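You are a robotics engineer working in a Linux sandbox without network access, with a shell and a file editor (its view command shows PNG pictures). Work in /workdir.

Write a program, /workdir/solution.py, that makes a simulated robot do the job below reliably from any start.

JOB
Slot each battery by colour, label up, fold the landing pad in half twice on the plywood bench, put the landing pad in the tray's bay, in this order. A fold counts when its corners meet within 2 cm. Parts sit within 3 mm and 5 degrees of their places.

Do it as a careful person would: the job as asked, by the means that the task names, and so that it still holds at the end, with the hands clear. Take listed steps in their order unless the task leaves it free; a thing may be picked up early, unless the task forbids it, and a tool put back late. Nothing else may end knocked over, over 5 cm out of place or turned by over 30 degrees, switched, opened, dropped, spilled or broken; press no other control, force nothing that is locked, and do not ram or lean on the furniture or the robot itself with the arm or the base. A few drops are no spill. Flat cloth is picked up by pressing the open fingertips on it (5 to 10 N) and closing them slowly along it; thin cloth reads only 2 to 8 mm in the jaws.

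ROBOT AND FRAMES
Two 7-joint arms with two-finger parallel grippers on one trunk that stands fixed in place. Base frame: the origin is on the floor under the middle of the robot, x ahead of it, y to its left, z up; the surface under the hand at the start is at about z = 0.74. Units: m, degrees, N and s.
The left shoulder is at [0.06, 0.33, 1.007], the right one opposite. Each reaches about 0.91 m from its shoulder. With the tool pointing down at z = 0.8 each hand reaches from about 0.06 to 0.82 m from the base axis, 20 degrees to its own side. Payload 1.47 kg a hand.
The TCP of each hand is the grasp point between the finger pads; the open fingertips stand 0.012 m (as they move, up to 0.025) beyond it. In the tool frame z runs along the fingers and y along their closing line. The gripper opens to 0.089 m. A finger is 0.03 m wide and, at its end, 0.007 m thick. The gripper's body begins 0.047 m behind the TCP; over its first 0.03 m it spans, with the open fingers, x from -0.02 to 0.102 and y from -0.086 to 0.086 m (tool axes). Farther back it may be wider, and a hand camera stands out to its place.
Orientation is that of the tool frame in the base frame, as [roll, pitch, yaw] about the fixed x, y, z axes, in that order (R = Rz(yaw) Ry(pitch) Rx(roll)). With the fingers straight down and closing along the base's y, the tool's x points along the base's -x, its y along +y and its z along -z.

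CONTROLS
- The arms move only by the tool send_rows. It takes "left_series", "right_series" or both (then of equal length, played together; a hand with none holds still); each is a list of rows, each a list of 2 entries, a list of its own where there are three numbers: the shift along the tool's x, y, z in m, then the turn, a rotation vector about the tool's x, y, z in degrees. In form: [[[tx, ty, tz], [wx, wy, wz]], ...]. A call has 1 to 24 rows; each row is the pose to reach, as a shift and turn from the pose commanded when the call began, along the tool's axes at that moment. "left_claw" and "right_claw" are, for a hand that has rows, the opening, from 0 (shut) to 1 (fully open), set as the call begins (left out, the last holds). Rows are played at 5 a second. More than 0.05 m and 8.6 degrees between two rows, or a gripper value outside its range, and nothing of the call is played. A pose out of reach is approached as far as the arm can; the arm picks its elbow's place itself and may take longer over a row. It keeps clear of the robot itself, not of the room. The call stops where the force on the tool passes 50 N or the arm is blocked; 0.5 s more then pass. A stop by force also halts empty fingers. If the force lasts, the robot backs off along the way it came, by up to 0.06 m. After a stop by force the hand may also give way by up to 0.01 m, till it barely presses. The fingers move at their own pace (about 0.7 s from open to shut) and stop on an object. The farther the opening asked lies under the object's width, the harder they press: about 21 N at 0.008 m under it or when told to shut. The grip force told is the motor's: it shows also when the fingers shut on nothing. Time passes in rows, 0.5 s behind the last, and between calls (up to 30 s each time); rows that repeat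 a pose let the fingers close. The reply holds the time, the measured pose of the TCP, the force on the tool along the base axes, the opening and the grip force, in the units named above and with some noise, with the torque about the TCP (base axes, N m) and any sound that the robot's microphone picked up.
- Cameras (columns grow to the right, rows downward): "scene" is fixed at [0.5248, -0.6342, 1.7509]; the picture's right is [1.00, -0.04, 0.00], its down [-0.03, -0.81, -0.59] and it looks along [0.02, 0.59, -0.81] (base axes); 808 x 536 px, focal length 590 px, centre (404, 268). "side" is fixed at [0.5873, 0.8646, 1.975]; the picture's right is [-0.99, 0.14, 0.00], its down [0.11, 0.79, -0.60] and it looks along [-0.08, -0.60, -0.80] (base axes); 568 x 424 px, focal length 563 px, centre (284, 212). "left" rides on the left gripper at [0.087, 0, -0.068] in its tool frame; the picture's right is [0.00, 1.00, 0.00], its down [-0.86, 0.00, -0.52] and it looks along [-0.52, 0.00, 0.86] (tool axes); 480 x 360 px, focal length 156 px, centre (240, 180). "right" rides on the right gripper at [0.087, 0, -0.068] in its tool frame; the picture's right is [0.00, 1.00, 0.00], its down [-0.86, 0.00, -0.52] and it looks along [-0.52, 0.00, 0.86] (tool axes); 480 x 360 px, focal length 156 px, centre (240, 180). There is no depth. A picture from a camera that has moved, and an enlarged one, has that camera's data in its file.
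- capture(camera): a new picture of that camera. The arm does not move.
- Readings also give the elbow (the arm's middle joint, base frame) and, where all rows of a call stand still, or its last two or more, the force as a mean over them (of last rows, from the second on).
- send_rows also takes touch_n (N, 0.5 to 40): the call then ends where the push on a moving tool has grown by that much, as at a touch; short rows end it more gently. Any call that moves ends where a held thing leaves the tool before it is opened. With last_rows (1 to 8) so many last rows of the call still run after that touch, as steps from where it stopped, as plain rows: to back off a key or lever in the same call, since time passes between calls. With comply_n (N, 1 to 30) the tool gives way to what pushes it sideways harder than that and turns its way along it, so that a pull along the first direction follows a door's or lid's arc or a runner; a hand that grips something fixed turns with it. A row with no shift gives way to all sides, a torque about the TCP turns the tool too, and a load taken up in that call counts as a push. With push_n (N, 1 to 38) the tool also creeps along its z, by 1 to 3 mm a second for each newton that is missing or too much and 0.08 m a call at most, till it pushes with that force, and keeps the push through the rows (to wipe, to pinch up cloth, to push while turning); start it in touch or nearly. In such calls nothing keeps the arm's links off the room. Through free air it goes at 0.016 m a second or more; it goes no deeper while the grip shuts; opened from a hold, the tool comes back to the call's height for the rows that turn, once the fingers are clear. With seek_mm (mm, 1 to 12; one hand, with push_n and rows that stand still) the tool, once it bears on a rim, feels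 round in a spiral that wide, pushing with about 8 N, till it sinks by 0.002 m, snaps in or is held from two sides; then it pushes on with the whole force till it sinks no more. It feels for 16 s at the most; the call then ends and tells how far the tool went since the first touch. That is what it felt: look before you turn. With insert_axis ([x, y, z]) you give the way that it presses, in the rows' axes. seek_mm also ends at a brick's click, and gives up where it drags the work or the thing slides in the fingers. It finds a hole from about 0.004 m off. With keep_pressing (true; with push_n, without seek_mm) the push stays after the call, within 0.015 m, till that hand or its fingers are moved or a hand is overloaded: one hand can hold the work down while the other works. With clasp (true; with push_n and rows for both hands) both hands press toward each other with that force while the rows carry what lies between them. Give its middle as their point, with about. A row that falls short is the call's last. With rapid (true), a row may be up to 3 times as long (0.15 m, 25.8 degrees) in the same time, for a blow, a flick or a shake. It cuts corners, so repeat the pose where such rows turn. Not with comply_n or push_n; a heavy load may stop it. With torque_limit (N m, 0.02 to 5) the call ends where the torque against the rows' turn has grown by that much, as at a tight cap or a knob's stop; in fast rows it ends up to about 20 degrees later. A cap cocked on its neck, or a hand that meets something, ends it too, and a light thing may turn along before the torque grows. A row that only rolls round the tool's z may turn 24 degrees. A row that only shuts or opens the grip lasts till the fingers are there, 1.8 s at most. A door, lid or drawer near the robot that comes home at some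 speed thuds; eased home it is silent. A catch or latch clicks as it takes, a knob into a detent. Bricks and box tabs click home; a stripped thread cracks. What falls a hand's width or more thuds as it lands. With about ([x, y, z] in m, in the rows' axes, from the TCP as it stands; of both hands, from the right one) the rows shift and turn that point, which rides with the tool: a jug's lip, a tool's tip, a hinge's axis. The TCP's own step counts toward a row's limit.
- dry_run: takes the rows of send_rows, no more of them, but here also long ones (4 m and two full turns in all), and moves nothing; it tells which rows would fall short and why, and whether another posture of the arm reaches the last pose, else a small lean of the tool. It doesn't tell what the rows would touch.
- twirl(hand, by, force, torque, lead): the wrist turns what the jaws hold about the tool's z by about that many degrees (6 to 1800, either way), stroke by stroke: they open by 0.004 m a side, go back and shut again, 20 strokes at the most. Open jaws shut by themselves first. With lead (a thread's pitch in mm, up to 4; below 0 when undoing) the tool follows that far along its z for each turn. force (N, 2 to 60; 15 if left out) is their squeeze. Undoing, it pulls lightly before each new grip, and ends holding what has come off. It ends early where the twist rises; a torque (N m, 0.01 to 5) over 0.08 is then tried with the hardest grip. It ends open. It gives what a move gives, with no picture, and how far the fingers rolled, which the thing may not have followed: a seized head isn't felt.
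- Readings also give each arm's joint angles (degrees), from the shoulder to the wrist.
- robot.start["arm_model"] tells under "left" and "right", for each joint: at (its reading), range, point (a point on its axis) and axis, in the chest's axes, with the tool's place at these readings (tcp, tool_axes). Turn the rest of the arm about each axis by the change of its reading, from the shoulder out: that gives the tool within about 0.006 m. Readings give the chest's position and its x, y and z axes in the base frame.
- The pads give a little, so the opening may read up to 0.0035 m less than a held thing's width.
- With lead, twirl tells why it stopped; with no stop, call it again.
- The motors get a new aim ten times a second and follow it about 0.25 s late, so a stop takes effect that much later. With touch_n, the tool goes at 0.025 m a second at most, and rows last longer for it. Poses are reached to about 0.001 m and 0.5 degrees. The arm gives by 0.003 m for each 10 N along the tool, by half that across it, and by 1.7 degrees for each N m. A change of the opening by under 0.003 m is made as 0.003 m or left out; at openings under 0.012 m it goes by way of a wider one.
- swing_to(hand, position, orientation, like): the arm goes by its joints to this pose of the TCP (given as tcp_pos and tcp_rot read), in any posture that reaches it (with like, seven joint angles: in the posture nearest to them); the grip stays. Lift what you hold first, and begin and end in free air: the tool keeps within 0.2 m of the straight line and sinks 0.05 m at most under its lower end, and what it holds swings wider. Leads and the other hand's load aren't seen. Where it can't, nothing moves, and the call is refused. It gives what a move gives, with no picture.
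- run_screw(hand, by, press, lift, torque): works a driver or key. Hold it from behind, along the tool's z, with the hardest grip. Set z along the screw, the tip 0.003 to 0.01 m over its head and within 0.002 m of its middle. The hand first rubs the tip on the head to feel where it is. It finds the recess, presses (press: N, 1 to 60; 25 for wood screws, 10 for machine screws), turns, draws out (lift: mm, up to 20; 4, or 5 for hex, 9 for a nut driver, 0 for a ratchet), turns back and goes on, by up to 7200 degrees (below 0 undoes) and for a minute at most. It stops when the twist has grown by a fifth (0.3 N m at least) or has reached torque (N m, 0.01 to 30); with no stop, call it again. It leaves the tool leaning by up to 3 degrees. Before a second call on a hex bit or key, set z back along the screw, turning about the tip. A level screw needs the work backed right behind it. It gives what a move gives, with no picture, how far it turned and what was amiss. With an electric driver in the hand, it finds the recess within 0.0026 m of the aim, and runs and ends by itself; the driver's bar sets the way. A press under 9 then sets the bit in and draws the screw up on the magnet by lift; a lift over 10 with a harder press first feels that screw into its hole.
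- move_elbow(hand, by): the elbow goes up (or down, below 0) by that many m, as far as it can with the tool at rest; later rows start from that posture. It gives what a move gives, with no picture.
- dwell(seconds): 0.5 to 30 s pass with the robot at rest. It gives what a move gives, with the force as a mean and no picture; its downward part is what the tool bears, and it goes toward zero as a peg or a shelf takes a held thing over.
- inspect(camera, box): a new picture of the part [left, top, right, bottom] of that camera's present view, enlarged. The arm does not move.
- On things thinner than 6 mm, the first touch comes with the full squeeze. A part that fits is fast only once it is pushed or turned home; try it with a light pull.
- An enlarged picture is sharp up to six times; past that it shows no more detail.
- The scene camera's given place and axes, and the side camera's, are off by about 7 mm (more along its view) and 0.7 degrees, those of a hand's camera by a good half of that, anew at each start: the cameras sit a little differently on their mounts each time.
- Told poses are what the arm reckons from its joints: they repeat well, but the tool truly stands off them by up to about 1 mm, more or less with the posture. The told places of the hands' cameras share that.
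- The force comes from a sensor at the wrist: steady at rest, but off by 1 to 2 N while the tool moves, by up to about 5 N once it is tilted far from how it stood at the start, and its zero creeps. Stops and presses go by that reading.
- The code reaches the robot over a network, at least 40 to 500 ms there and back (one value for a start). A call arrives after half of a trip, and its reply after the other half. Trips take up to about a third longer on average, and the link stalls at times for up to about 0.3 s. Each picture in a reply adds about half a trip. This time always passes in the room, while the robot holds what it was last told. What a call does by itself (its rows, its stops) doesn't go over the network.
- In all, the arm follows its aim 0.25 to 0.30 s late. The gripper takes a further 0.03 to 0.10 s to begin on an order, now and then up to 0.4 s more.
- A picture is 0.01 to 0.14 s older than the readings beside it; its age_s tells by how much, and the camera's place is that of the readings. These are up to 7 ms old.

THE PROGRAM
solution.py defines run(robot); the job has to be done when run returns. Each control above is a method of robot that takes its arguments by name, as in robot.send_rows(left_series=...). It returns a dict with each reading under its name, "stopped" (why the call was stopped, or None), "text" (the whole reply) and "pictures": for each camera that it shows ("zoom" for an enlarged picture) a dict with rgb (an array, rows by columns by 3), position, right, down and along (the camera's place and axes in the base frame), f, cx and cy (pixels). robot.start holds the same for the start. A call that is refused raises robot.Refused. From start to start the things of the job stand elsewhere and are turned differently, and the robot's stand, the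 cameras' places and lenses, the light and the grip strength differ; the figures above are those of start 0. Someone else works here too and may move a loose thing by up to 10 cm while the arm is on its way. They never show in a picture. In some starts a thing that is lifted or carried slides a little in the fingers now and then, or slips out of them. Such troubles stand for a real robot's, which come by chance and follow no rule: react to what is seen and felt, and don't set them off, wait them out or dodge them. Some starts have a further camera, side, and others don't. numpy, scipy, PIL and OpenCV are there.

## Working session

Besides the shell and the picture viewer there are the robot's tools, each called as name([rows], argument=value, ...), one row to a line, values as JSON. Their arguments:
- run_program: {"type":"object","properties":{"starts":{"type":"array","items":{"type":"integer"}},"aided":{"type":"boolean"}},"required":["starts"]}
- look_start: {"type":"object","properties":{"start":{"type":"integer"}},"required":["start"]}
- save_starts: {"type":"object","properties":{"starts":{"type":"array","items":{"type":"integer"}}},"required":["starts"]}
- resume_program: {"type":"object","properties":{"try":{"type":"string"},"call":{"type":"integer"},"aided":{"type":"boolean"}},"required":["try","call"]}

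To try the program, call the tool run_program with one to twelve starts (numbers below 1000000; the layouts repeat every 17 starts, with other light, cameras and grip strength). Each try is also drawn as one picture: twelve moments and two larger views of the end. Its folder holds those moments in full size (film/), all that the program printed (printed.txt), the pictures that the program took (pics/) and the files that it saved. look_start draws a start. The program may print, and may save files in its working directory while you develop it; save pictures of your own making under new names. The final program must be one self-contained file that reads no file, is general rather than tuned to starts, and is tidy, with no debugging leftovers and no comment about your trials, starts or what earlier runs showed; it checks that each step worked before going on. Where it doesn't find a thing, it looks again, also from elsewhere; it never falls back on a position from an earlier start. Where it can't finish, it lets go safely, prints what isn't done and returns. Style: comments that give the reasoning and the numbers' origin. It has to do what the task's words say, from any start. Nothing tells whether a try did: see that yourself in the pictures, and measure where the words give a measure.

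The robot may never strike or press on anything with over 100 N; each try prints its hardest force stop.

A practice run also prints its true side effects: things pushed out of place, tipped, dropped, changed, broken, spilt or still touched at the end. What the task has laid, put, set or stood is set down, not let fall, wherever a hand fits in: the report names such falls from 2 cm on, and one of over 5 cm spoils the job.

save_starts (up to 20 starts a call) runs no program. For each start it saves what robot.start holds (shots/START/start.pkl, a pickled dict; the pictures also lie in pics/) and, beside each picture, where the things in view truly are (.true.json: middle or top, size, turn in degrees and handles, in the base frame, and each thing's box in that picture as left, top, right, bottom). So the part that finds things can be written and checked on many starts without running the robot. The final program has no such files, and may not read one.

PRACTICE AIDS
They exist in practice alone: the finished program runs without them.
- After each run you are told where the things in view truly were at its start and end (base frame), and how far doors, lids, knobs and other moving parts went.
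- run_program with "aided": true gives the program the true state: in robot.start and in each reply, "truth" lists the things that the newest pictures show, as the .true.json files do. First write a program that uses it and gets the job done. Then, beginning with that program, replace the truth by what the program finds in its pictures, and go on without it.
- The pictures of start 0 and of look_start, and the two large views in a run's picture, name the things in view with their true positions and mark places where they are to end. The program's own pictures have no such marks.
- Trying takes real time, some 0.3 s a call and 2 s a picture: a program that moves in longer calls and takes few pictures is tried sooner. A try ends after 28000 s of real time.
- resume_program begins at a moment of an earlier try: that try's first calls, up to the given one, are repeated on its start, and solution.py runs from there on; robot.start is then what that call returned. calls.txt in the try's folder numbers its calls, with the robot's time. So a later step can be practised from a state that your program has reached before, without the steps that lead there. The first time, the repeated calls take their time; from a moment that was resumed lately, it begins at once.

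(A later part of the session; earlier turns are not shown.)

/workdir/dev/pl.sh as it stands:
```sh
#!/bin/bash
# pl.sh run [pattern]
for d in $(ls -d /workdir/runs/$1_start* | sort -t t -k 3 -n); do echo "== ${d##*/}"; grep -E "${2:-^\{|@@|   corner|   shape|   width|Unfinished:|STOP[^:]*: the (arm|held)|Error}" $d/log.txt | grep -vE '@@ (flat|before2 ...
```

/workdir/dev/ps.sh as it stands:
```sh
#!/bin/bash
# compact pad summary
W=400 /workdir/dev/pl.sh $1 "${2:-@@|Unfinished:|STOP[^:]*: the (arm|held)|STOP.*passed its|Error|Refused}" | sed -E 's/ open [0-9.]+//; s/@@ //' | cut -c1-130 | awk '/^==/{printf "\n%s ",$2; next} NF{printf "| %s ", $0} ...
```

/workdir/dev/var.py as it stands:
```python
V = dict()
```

run_program(starts=[0,3,5,7,8,10,12,14,15,16], aided=true)

```text
start 0: the program ran to its end; ended at 485 s after 273 calls; force stops 0; side effects: none; picture: runs/088_start0/film.png
truly, at the start (base frame, m): green flight pack middle [0.62, -0.113, 0.756], turned -98.0 degrees; pink flight pack middle [0.568, -0.027, 0.756], turned -95.0 degrees; white flight pack middle [0.541, -0.11, 0.756], turned -74.0 degrees; blue flight pack middle [0.662, 0.009, 0.756], turned -113.0 degrees; landing pad middle [0.728, 0.26, 0.741], its own corners [[0.603, 0.454, 0.741], [0.539, 0.133, 0.741], [0.864, 0.073, 0.741], [0.789, 0.272, 0.741]], 88% lying open; plywood bench top [0.625, -0.225, 0.74], turned -90.0 degrees; tray's bay top [0.714, -0.35, 0.744], turned -90.0 degrees; grey field tray middle [0.67, -0.35, 0.758], turned -90.0 degrees
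truly, at the end (base frame, m): green flight pack middle [0.537, -0.24, 0.772], turned -90.0 degrees; pink flight pack middle [0.537, -0.313, 0.772], turned -90.0 degrees; white flight pack middle [0.537, -0.387, 0.772], turned -90.0 degrees; blue flight pack middle [0.537, -0.462, 0.772], turned -90.0 degrees; landing pad middle [0.698, -0.339, 0.747], its own corners [[0.617, -0.257, 0.745], [0.624, -0.257, 0.752], [0.624, -0.261, 0.753], [0.619, -0.257, 0.745]], 26% lying open; plywood bench top [0.625, -0.225, 0.74], turned -90.0 degrees; tray's bay top [0.714, -0.35, 0.744], turned -90.0 degrees; grey field tray middle [0.67, -0.35, 0.758], turned -90.0 degrees; white lead middle [0.6, 0.635, 0.742]; white plug middle [0.698, 0.595, 0.746], turned -90.0 degrees

start 3: the program ran to its end; ended at 375 s after 258 calls; force stops 0; side effects: none; picture: runs/088_start3/film.png
truly, at the start (base frame, m): green flight pack middle [0.614, -0.195, 0.756], turned -85.0 degrees; pink flight pack middle [0.533, -0.056, 0.757], turned -74.0 degrees; white flight pack middle [0.551, -0.185, 0.756], turned -79.0 degrees; blue flight pack middle [0.621, -0.062, 0.756], turned -89.0 degrees; landing pad middle [0.607, 0.132, 0.741], its own corners [[0.43, 0.278, 0.741], [0.464, -0.048, 0.741], [0.796, -0.003, 0.741], [0.66, 0.16, 0.741]], 89% lying open; plywood bench top [0.625, -0.325, 0.74], turned -90.0 degrees; tray's bay top [0.714, -0.45, 0.744], turned -90.0 degrees
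truly, at the end (base frame, m): green flight pack middle [0.537, -0.34, 0.772], turned -90.0 degrees; pink flight pack middle [0.538, -0.413, 0.772], turned -90.0 degrees; white flight pack middle [0.538, -0.488, 0.772], turned -90.0 degrees; blue flight pack middle [0.537, -0.562, 0.772], turned -90.0 degrees; landing pad middle [0.701, -0.441, 0.747], its own corners [[0.618, -0.359, 0.745], [0.623, -0.36, 0.752], [0.624, -0.365, 0.752], [0.62, -0.359, 0.745]], 27% lying open; plywood bench top [0.625, -0.325, 0.74], turned -90.0 degrees; tray's bay top [0.714, -0.45, 0.744], turned -90.0 degrees; grey field tray middle [0.67, -0.45, 0.758], turned -90.0 degrees; white lead middle [0.6, 0.535, 0.742]; yellow lead middle [0.6, 0.68, 0.742]; white plug middle [0.698, 0.495, 0.746], turned -90.0 degrees; white plug middle [0.698, 0.575, 0.746], turned -90.0 degrees

start 5: the program ran to its end; ended at 376 s after 247 calls; force stops 0; side effects: none; picture: runs/088_start5/film.png
truly, at the start (base frame, m): green flight pack middle [0.632, -0.166, 0.756], turned -82.0 degrees; pink flight pack middle [0.542, -0.04, 0.756], turned -106.0 degrees; white flight pack middle [0.557, -0.144, 0.756], turned -87.0 degrees; blue flight pack middle [0.64, -0.029, 0.756], turned -72.0 degrees; landing pad middle [0.617, 0.171, 0.741], its own corners [[0.452, 0.332, 0.741], [0.462, 0.005, 0.741], [0.792, 0.02, 0.741], [0.674, 0.196, 0.741]], 89% lying open; plywood bench top [0.625, -0.275, 0.74], turned -90.0 degrees; tray's bay top [0.714, -0.4, 0.744], turned -90.0 degrees; grey field tray middle [0.67, -0.4, 0.758], turned -90.0 degrees
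truly, at the end (base frame, m): green flight pack middle [0.538, -0.29, 0.772], turned -90.0 degrees; pink flight pack middle [0.537, -0.364, 0.772], turned -90.0 degrees; white flight pack middle [0.537, -0.437, 0.772], turned -90.0 degrees; blue flight pack middle [0.537, -0.511, 0.772], turned -90.0 degrees; landing pad middle [0.699, -0.389, 0.747], its own corners [[0.618, -0.305, 0.745], [0.625, -0.306, 0.751], [0.622, -0.312, 0.751], [0.622, -0.305, 0.745]], 26% lying open; plywood bench top [0.625, -0.275, 0.74], turned -90.0 degrees; tray's bay top [0.714, -0.4, 0.744], turned -90.0 degrees; grey field tray middle [0.67, -0.4, 0.758], turned -90.0 degrees; white lead middle [0.6, 0.585, 0.742]; white plug middle [0.698, 0.545, 0.746], turned -90.0 degrees; yellow lead middle [0.6, 0.73, 0.742]

start 7: the program ran to its end; ended at 418 s after 270 calls; force stops 0; side effects: none; picture: runs/088_start7/film.png
truly, at the start (base frame, m): green flight pack middle [0.653, -0.112, 0.756], turned -77.0 degrees; pink flight pack middle [0.518, 0.018, 0.756], turned -97.0 degrees; white flight pack middle [0.562, -0.12, 0.756], turned -77.0 degrees; blue flight pack middle [0.631, 0.012, 0.756], turned -71.0 degrees; landing pad middle [0.699, 0.296, 0.741], its own corners [[0.526, 0.448, 0.741], [0.553, 0.122, 0.741], [0.881, 0.154, 0.741], [0.755, 0.324, 0.741]], 88% lying open; plywood bench top [0.625, -0.225, 0.74], turned -90.0 degrees; tray's bay top [0.714, -0.35, 0.744], turned -90.0 degrees; grey field tray middle [0.67, -0.35, 0.758], turned -90.0 degrees
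truly, at the end (base frame, m): green flight pack middle [0.537, -0.239, 0.772], turned -90.0 degrees; pink flight pack middle [0.536, -0.313, 0.772], turned -90.0 degrees; white flight pack middle [0.538, -0.388, 0.772], turned -90.0 degrees; blue flight pack middle [0.538, -0.461, 0.772], turned -90.0 degrees; landing pad middle [0.697, -0.34, 0.748], its own corners [[0.616, -0.258, 0.746], [0.622, -0.257, 0.753], [0.622, -0.262, 0.753], [0.617, -0.259, 0.745]], 26% lying open; plywood bench top [0.625, -0.225, 0.74], turned -90.0 degrees; tray's bay top [0.714, -0.35, 0.744], turned -90.0 degrees; grey field tray middle [0.67, -0.35, 0.758], turned -90.0 degrees; white lead middle [0.6, 0.635, 0.742]; white plug middle [0.698, 0.595, 0.746], turned -90.0 degrees

start 8: the program ran to its end; ended at 392 s after 245 calls; force stops 0; side effects: none; picture: runs/088_start8/film.png
truly, at the start (base frame, m): green flight pack middle [0.643, -0.079, 0.756], turned -81.0 degrees; pink flight pack middle [0.566, 0.032, 0.756], turned -83.0 degrees; white flight pack middle [0.57, -0.139, 0.756], turned -95.0 degrees; blue flight pack middle [0.637, 0.04, 0.756], turned -87.0 degrees; landing pad middle [0.683, 0.241, 0.741], its own corners [[0.545, 0.425, 0.741], [0.504, 0.101, 0.741], [0.832, 0.064, 0.741], [0.744, 0.257, 0.741]], 88% lying open; plywood bench top [0.625, -0.225, 0.74], turned -90.0 degrees; tray's bay top [0.714, -0.35, 0.744], turned -90.0 degrees; grey field tray middle [0.67, -0.35, 0.758], turned -90.0 degrees
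truly, at the end (base frame, m): green flight pack middle [0.537, -0.239, 0.772], turned -90.0 degrees; pink flight pack middle [0.537, -0.313, 0.772], turned -90.0 degrees; white flight pack middle [0.537, -0.387, 0.772], turned -90.0 degrees; blue flight pack middle [0.538, -0.462, 0.772], turned -90.0 degrees; landing pad middle [0.693, -0.343, 0.747], its own corners [[0.618, -0.26, 0.746], [0.618, -0.258, 0.75], [0.616, -0.264, 0.751], [0.619, -0.256, 0.745]], 26% lying open; plywood bench top [0.625, -0.225, 0.74], turned -90.0 degrees; tray's bay top [0.714, -0.35, 0.744], turned -90.0 degrees; grey field tray middle [0.67, -0.35, 0.758], turned -90.0 degrees; white lead middle [0.6, 0.635, 0.742]; white plug middle [0.698, 0.595, 0.746], turned -90.0 degrees

start 10: the program ran to its end; ended at 533 s after 296 calls; force stops 0; side effects: none; picture: runs/088_start10/film.png
truly, at the start (base frame, m): green flight pack middle [0.656, -0.137, 0.756], turned -112.0 degrees; pink flight pack middle [0.53, -0.078, 0.756], turned -102.0 degrees; white flight pack middle [0.553, -0.178, 0.756], turned -111.0 degrees; blue flight pack middle [0.66, -0.048, 0.756], turned -76.0 degrees; landing pad middle [0.682, 0.2, 0.741], its own corners [[0.487, 0.322, 0.741], [0.566, 0.004, 0.741], [0.885, 0.089, 0.741], [0.733, 0.237, 0.741]], 89% lying open; plywood bench top [0.625, -0.275, 0.74], turned -90.0 degrees; tray's bay top [0.714, -0.4, 0.744], turned -90.0 degrees; grey field tray middle [0.67, -0.4, 0.758], turned -90.0 degrees
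truly, at the end (base frame, m): green flight pack middle [0.538, -0.29, 0.772], turned -90.0 degrees; pink flight pack middle [0.538, -0.364, 0.772], turned -90.0 degrees; white flight pack middle [0.538, -0.438, 0.772], turned -90.0 degrees; blue flight pack middle [0.538, -0.512, 0.772], turned -90.0 degrees; landing pad middle [0.697, -0.389, 0.747], its own corners [[0.617, -0.305, 0.754], [0.63, -0.313, 0.755], [0.625, -0.314, 0.757], [0.618, -0.306, 0.745]], 25% lying open; plywood bench top [0.625, -0.275, 0.74], turned -90.0 degrees; tray's bay top [0.714, -0.4, 0.744], turned -90.0 degrees; grey field tray middle [0.67, -0.4, 0.758], turned -90.0 degrees; white lead middle [0.6, 0.585, 0.742]; white plug middle [0.698, 0.545, 0.746], turned -90.0 degrees; yellow lead middle [0.6, 0.73, 0.742]

start 12: the program ran to its end; ended at 586 s after 376 calls; force stops 0; side effects: none; picture: runs/088_start12/film.png
truly, at the start (base frame, m): green flight pack middle [0.714, -0.038, 0.756], turned -89.0 degrees; pink flight pack middle [0.573, 0.136, 0.756], turned -71.0 degrees; white flight pack middle [0.603, -0.04, 0.756], turned -76.0 degrees; blue flight pack middle [0.674, 0.098, 0.756], turned -98.0 degrees; landing pad middle [0.735, 0.343, 0.741], its own corners [[0.577, 0.51, 0.741], [0.575, 0.183, 0.741], [0.905, 0.186, 0.741], [0.793, 0.367, 0.741]], 88% lying open; plywood bench top [0.675, -0.125, 0.74], turned -90.0 degrees; tray's bay top [0.764, -0.25, 0.744], turned -90.0 degrees; grey field tray middle [0.72, -0.25, 0.758], turned -90.0 degrees
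truly, at the end (base frame, m): green flight pack middle [0.588, -0.14, 0.772], turned -90.0 degrees; pink flight pack middle [0.587, -0.214, 0.772], turned -90.0 degrees; white flight pack middle [0.588, -0.288, 0.772], turned -90.0 degrees; blue flight pack middle [0.588, -0.361, 0.772], turned -90.0 degrees; landing pad middle [0.749, -0.241, 0.747], its own corners [[0.663, -0.158, 0.745], [0.671, -0.158, 0.751], [0.673, -0.168, 0.751], [0.669, -0.16, 0.745]], 27% lying open; plywood bench top [0.675, -0.125, 0.74], turned -90.0 degrees; tray's bay top [0.764, -0.25, 0.744], turned -90.0 degrees; grey field tray middle [0.72, -0.25, 0.758], turned -90.0 degrees

start 14: the program ran to its end; ended at 406 s after 258 calls; force stops 0; side effects: none; picture: runs/088_start14/film.png
truly, at the start (base frame, m): green flight pack middle [0.667, -0.139, 0.756], turned -65.0 degrees; pink flight pack middle [0.577, -0.002, 0.756], turned -84.0 degrees; white flight pack middle [0.567, -0.124, 0.756], turned -118.0 degrees; blue flight pack middle [0.652, -0.018, 0.756], turned -95.0 degrees; landing pad middle [0.6, 0.225, 0.741], its own corners [[0.468, 0.414, 0.741], [0.416, 0.091, 0.741], [0.743, 0.043, 0.741], [0.661, 0.239, 0.741]], 88% lying open; plywood bench top [0.625, -0.275, 0.74], turned -90.0 degrees; tray's bay top [0.714, -0.4, 0.744], turned -90.0 degrees; grey field tray middle [0.67, -0.4, 0.758], turned -90.0 degrees
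truly, at the end (base frame, m): green flight pack middle [0.537, -0.289, 0.772], turned -90.0 degrees; pink flight pack middle [0.538, -0.364, 0.772], turned -90.0 degrees; white flight pack middle [0.538, -0.438, 0.772], turned -90.0 degrees; blue flight pack middle [0.538, -0.512, 0.772], turned -90.0 degrees; landing pad middle [0.698, -0.39, 0.747], its own corners [[0.612, -0.309, 0.749], [0.623, -0.306, 0.749], [0.623, -0.315, 0.751], [0.617, -0.311, 0.745]], 27% lying open; plywood bench top [0.625, -0.275, 0.74], turned -90.0 degrees; tray's bay top [0.714, -0.4, 0.744], turned -90.0 degrees; grey field tray middle [0.67, -0.4, 0.758], turned -90.0 degrees; white lead middle [0.6, 0.585, 0.742]; white plug middle [0.698, 0.545, 0.746], turned -90.0 degrees; yellow lead middle [0.6, 0.73, 0.742]

start 15: the program ran to its end; ended at 417 s after 289 calls; force stops 0; side effects: none; picture: runs/088_start15/film.png
truly, at the start (base frame, m): green flight pack middle [0.665, -0.072, 0.756], turned -89.0 degrees; pink flight pack middle [0.526, -0.024, 0.756], turned -81.0 degrees; white flight pack middle [0.575, -0.107, 0.756], turned -106.0 degrees; blue flight pack middle [0.635, 0.04, 0.756], turned -105.0 degrees; landing pad middle [0.697, 0.306, 0.741], its own corners [[0.537, 0.472, 0.741], [0.536, 0.145, 0.741], [0.866, 0.149, 0.741], [0.755, 0.33, 0.741]], 88% lying open; plywood bench top [0.625, -0.225, 0.74], turned -90.0 degrees; tray's bay top [0.714, -0.35, 0.744], turned -90.0 degrees; grey field tray middle [0.67, -0.35, 0.758], turned -90.0 degrees
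truly, at the end (base frame, m): green flight pack middle [0.537, -0.24, 0.772], turned -90.0 degrees; pink flight pack middle [0.538, -0.314, 0.772], turned -90.0 degrees; white flight pack middle [0.538, -0.388, 0.772], turned -90.0 degrees; blue flight pack middle [0.537, -0.462, 0.772], turned -90.0 degrees; landing pad middle [0.695, -0.343, 0.751], its own corners [[0.615, -0.258, 0.746], [0.633, -0.275, 0.749], [0.621, -0.269, 0.753], [0.616, -0.257, 0.745]], 26% lying open; plywood bench top [0.625, -0.225, 0.74], turned -90.0 degrees; tray's bay top [0.714, -0.35, 0.744], turned -90.0 degrees; grey field tray middle [0.67, -0.35, 0.758], turned -90.0 degrees; white lead middle [0.6, 0.635, 0.742]; white plug middle [0.698, 0.595, 0.746], turned -90.0 degrees

start 16: the program ran to its end; ended at 551 s after 298 calls; force stops 0; side effects: none; picture: runs/088_start16/film.png
truly, at the start (base frame, m): green flight pack middle [0.624, -0.235, 0.756], turned -59.0 degrees; pink flight pack middle [0.532, -0.066, 0.756], turned -104.0 degrees; white flight pack middle [0.52, -0.178, 0.756], turned -109.0 degrees; blue flight pack middle [0.669, -0.097, 0.756], turned -101.0 degrees; landing pad middle [0.601, 0.171, 0.741], its own corners [[0.435, 0.331, 0.741], [0.447, 0.003, 0.741], [0.777, 0.021, 0.741], [0.658, 0.197, 0.741]], 88% lying open; plywood bench top [0.625, -0.325, 0.74], turned -90.0 degrees; tray's bay top [0.714, -0.45, 0.744], turned -90.0 degrees; grey field tray middle [0.67, -0.45, 0.758], turned -90.0 degrees
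truly, at the end (base frame, m): green flight pack middle [0.537, -0.34, 0.772], turned -90.0 degrees; pink flight pack middle [0.537, -0.414, 0.772], turned -90.0 degrees; white flight pack middle [0.538, -0.487, 0.772], turned -90.0 degrees; blue flight pack middle [0.537, -0.562, 0.772], turned -90.0 degrees; landing pad middle [0.701, -0.436, 0.748], its own corners [[0.616, -0.356, 0.745], [0.621, -0.356, 0.75], [0.615, -0.369, 0.751], [0.621, -0.356, 0.745]], 26% lying open; plywood bench top [0.625, -0.325, 0.74], turned -90.0 degrees; tray's bay top [0.714, -0.45, 0.744], turned -90.0 degrees; grey field tray middle [0.67, -0.45, 0.758], turned -90.0 degrees; white lead middle [0.6, 0.535, 0.742]; yellow lead middle [0.6, 0.68, 0.742]; white plug middle [0.698, 0.495, 0.746], turned -90.0 degrees; white plug middle [0.698, 0.575, 0.746], turned -90.0 degrees
```

```bash
cd /workdir && dev/ps.sh 088 | sed -E 's/ C[23] \[[0-9]{3},[-0-9]+,7[0-9]+\]//g; s/\| prepat [^|]*//g; s/\| SL [^|]*//g'; cat runs/088*/printed.txt
```

```text
088_start0 | edge 220.5 | w 3.2 4.1 | drape err [2,-4] [4,0] len 331 turn -30 [256,-22] | F1 R [-1,1,0] L [2,1,0] | jut 22 | sw 2.0 True | w 6.4 | F2 C0 [-1,2,1] C1 [6,4,5] C2 [7,0,6] MAX 9 xy 8 top 0.771 | jut 18 | sw 3.2 True | BAY C0 [-2,0,0] C1 [5,0,7] C2 [5,-4,8] MAX 11 xy 8 top 0.773 
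088_start3 | edge 222.5 | w 4.4 4.8 | drape err [2,-2] [6,0] len 330 turn -29 [258,-25] | F1 R [3,2,1] L [0,0,1] | jut 22 | sw 2.1 True | w 3.6 | F2 C0 [-3,1,0] C1 [4,0,6] C2 [5,-1,6] MAX 10 xy 8 top 0.766 | jut 20 | sw 3.2 True | BAY C0 [-2,0,0] C1 [3,-1,7] C2 [4,-6,7] MAX 11 xy 8 top 0.769 
088_start5 | edge 220.5 | w 4.1 3.6 | drape err [1,-4] [4,-1] len 331 turn -30 [258,-25] | F1 R [6,0,1] L [-3,-2,0] | jut 20 | sw 2.0 True | w 5.2 | F2 C0 [-4,-1,0] C1 [5,2,5] C2 [1,-3,5] MAX 10 xy 9 top 0.766 | jut 18 | sw 3.2 True | BAY C0 [-4,0,0] C1 [3,-1,6] C2 [0,-7,6] MAX 10 xy 8 top 0.772 
088_start7 | #78 112.8  [carry_and_insert] {} r: [0.4324,-0.0117,0.8245] [179.8,0.0,90.1] F[-0.4,-0.1,-0.1] w0.0/22.7 STOP row 10 (right hand): | edge 221.5 | w 2.4 4.1 | drape err [2,-1] [4,-2] len 333 turn -30 [259,-24] | F1 R [-2,3,0] L [3,3,0] | jut 21 | sw 1.9 True | w 5.9 | F2 C0 [0,2,1] C1 [6,4,6] C2 [6,1,7] MAX 9 xy 7 top 0.766 | jut 16 | sw 3.2 True | BAY C0 [-1,1,1] C1 [5,2,8] C2 [5,-3,8] MAX 10 xy 7 top 0.77 
088_start8 | edge 220.5 | w 3.5 3.2 | drape err [-1,-3] [5,0] len 330 turn -30 [258,-22] | F1 R [3,1,1] L [0,-1,0] | jut 20 | sw 2.0 True | w 3.5 | F2 C0 [-4,-1,0] C1 [0,2,5] C2 [0,-1,6] MAX 7 xy 5 top 0.766 | #213 333.9  [slide<take_corners<lay_in_bay] {} r: [0.2893,-0.0013,0.8029] [179.9,0.2,89.6] F[0.0,-0.1,-0.2] w0.0789/0.0 STOP row 3 | jut 23 | sw 3.2 True | BAY C0 [-1,-4,1] C1 [-1,-2,5] C2 [-3,-8,6] MAX 10 xy 9 top 0.768 
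088_start10 | edge 221.5 | w 4.4 2.0 | drape err [2,-3] [6,0] len 331 turn -28 [268,-40] | F1 R [5,7,1] L [-1,3,6] | jut 23 | sw 2.4 True | w 6.4 | F2 C0 [-3,3,5] C1 [9,-1,10] C2 [6,1,12] MAX 14 xy 12 top 0.77 | jut 16 | sw 3.3 True | BAY C0 [-1,1,9] C1 [12,-7,10] C2 [7,-8,12] MAX 17 xy 15 top 0.773 
088_start12 | #43 76.6  [bring_nearer] {} l: [0.4606,0.1056,0.8394] [-179.8,0.0,-71.5] F[0.1,-0.6,0.0] w0.0/22.8 STOP row 8 (left hand): the hel | #64 113.9  [carry_and_insert] {} r: [0.4796,-0.1038,0.8256] [179.8,-0.4,90.0] F[0.1,0.0,-0.2] w0.0/23.1 STOP row 14 (right hand):  | #103 162.3  [carry_and_insert] {} r: [0.479,-0.0957,0.824] [180.0,0.0,89.8] F[0.0,-0.1,-0.1] w0.0/22.7 STOP row 10 (right hand): t | edge 268.5 | w 3.2 2.4 | drape err [-2,-4] [2,0] len 330 turn -29 [306,-27] | F1 R [1,0,1] L [-2,0,0] | jut 23 | sw 2.1 True | w 3.5 | F2 C0 [-5,1,0] C1 [2,5,5] C2 [2,-1,5] MAX 9 xy 8 top 0.768 | jut 21 | sw 3.2 True | BAY C0 [-6,2,0] C1 [2,2,6] C2 [4,-8,6] MAX 15 xy 14 top 0.773 
088_start14 | edge 219.5 | w 2.3 3.2 | drape err [1,-1] [1,-1] len 333 turn -31 [253,-21] | F1 R [5,1,1] L [2,-1,6] | jut 22 | sw 2.1 True | w 6.1 | F2 C0 [-2,-1,4] C1 [7,3,3] C2 [6,-1,7] MAX 10 xy 10 top 0.766 | #226 346.9  [slide<take_corners<lay_in_bay] {} r: [0.2888,-0.0003,0.8022] [179.8,0.3,89.8] F[0.5,-0.1,-0.4] w0.0788/0.0 STOP row 3 | jut 19 | sw 3.2 True | BAY C0 [-5,2,4] C1 [6,5,4] C2 [6,-4,6] MAX 13 xy 13 top 0.77 
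088_start15 | edge 219.5 | w 4.0 3.6 | drape err [3,-3] [5,0] len 330 turn -30 [256,-22] | F1 R [19,2,1] L [0,0,1] | jut 25 | jut 19 | sw 9.6 True | w 5.2 | F2 C0 [-3,-2,0] C1 [12,-14,4] C2 [1,-6,8] MAX 20 xy 20 top 0.773 | jut 22 | sw 3.2 True | BAY C0 [-1,-1,1] C1 [18,-17,4] C2 [5,-12,8] MAX 25 xy 25 top 0.797 
088_start16 | edge 221.5 | w 4.8 4.1 | drape err [-1,-5] [5,2] len 325 turn -30 [258,-22] | F1 R [15,3,1] L [-1,0,0] | jut 26 | jut 21 | sw 2.4 True | w 6.1 | F2 C0 [-7,0,0] C1 [10,-3,10] C2 [-1,-4,12] MAX 20 xy 17 top 0.77 | jut 27 | jut 19 | sw 3.1 True | BAY C0 [-5,0,0] C1 [0,0,5] C2 [-6,-13,6] MAX 16 xy 14 top 0.774 
```

```bash
cd /workdir; ls; wc -l src/*.py; cat build.sh; cat dev/v.sh; cat src/a_head.py src/f_main.py
```

```text
build.sh
dev
log.txt
pics
runs
shots
solution.py
src
start0
   41 src/a_head.py
  230 src/b_vision.py
  178 src/c_arms.py
  294 src/d_packs.py
  450 src/e_pad.py
   25 src/f_main.py
 1218 total
#!/bin/bash
# build.sh final | dev [extra.py...]
cd /workdir
if [ "$1" = final ]; then cat src/*.py > solution.py; else shift; cat src/*.py "$@" dev/wrap.py dev/trace.py > solution.py; fi
cd /tmp && python -c "import sys; sys.path.insert(0,'/workdir'); import solution"
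#!/bin/bash
cd /workdir; echo "V = dict($2)" > dev/var.py; ./build.sh dev dev/y0.py dev/k.py $(for f in ${1//,/ }; do echo dev/$f.py; done) dev/var.py
"""Slot the flight packs by colour, fold the landing pad twice, lay it in the tray's bay.

Lengths are in m and angles in degrees, in the base frame. All places come from the two hand
cameras; the constants are sizes of the things and of the robot.
"""
from collections import namedtuple
from itertools import product

import cv2
import numpy as np
from scipy.ndimage import gaussian_filter1d
from scipy.optimize import least_squares
from scipy.spatial.transform import Rotation

# The robot, from its data sheet.
BENCH = 0.74
SHOULDER = {"left": np.array([0.06, 0.33]), "right": np.array([0.06, -0.33])}
SIDE = {"left": 1, "right": -1}
FULL_OPENING = 0.089
CAMERA_ON_TOOL = np.array([0.087, 0.0, -0.068])
TOOL_DOWN = Rotation.from_euler("xyz", [180, 0, 180], degrees=True)
TIP = 0.025      # nearly shut fingertips stand this far beyond the TCP
WRIST = 0.247    # from the TCP back to the wrist's middle
REACH = 0.69     # from a shoulder, tool straight down at the bench, less 2 cm to spare

# The things, as measured in plan views.
PACK = np.array([0.062, 0.034, 0.033])
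LABEL_OFFSET = 0.0056                       # from the pack's middle, along it
FOAM = BENCH + 0.030                        # top of the foam, on which the colour strips lie
POCKET_FLOOR = BENCH + 0.016
BAY_FLOOR = BENCH + 0.004
TRAY_RIM = BENCH + 0.036
SLOT_Y = 0.074 * np.array([1.5, 0.5, -0.5, -1.5])
POCKET_X = 0.031                            # tray frame: origin amid the strips, x to the bay
TRAY_X, TRAY_Y = (-0.016, 0.344), (-0.155, 0.155)


class Unfinished(Exception):
    """A step that could not be made to work."""




def stand_clear(arms):
    """Set down whatever the hands still hold, and take them away from the work."""
    held = [hand for hand in SIDE
            if arms.reply[hand + "_finger_force"] > 2 and arms.width(hand) > ONE_PLY]
    if held:
        arms.go({hand: [at_height(arms.aims[hand], BENCH + 0.035)] for hand in held}, 0.01, touch_n=3)
    for hand in held:
        let_go(arms, hand, arms.width(hand))
    for hand in SIDE:
        arms.park(hand)


def run(robot):
    arms = Arms(robot)
    try:
        arms.swing("left", hand_pose((0.36, 0.45), 1.0, 90))
        tray = slot_packs(arms, find_tray(arms))
        edge = bench_edge(arms)
        pad = fold_to_left(arms, fold_toward_robot(arms, edge), edge)
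        lay_in_bay(arms, refind_tray(arms, tray), pad, edge)
    except (Unfinished, robot.Refused) as trouble:
        print("Not done:", trouble)
    stand_clear(arms)
```

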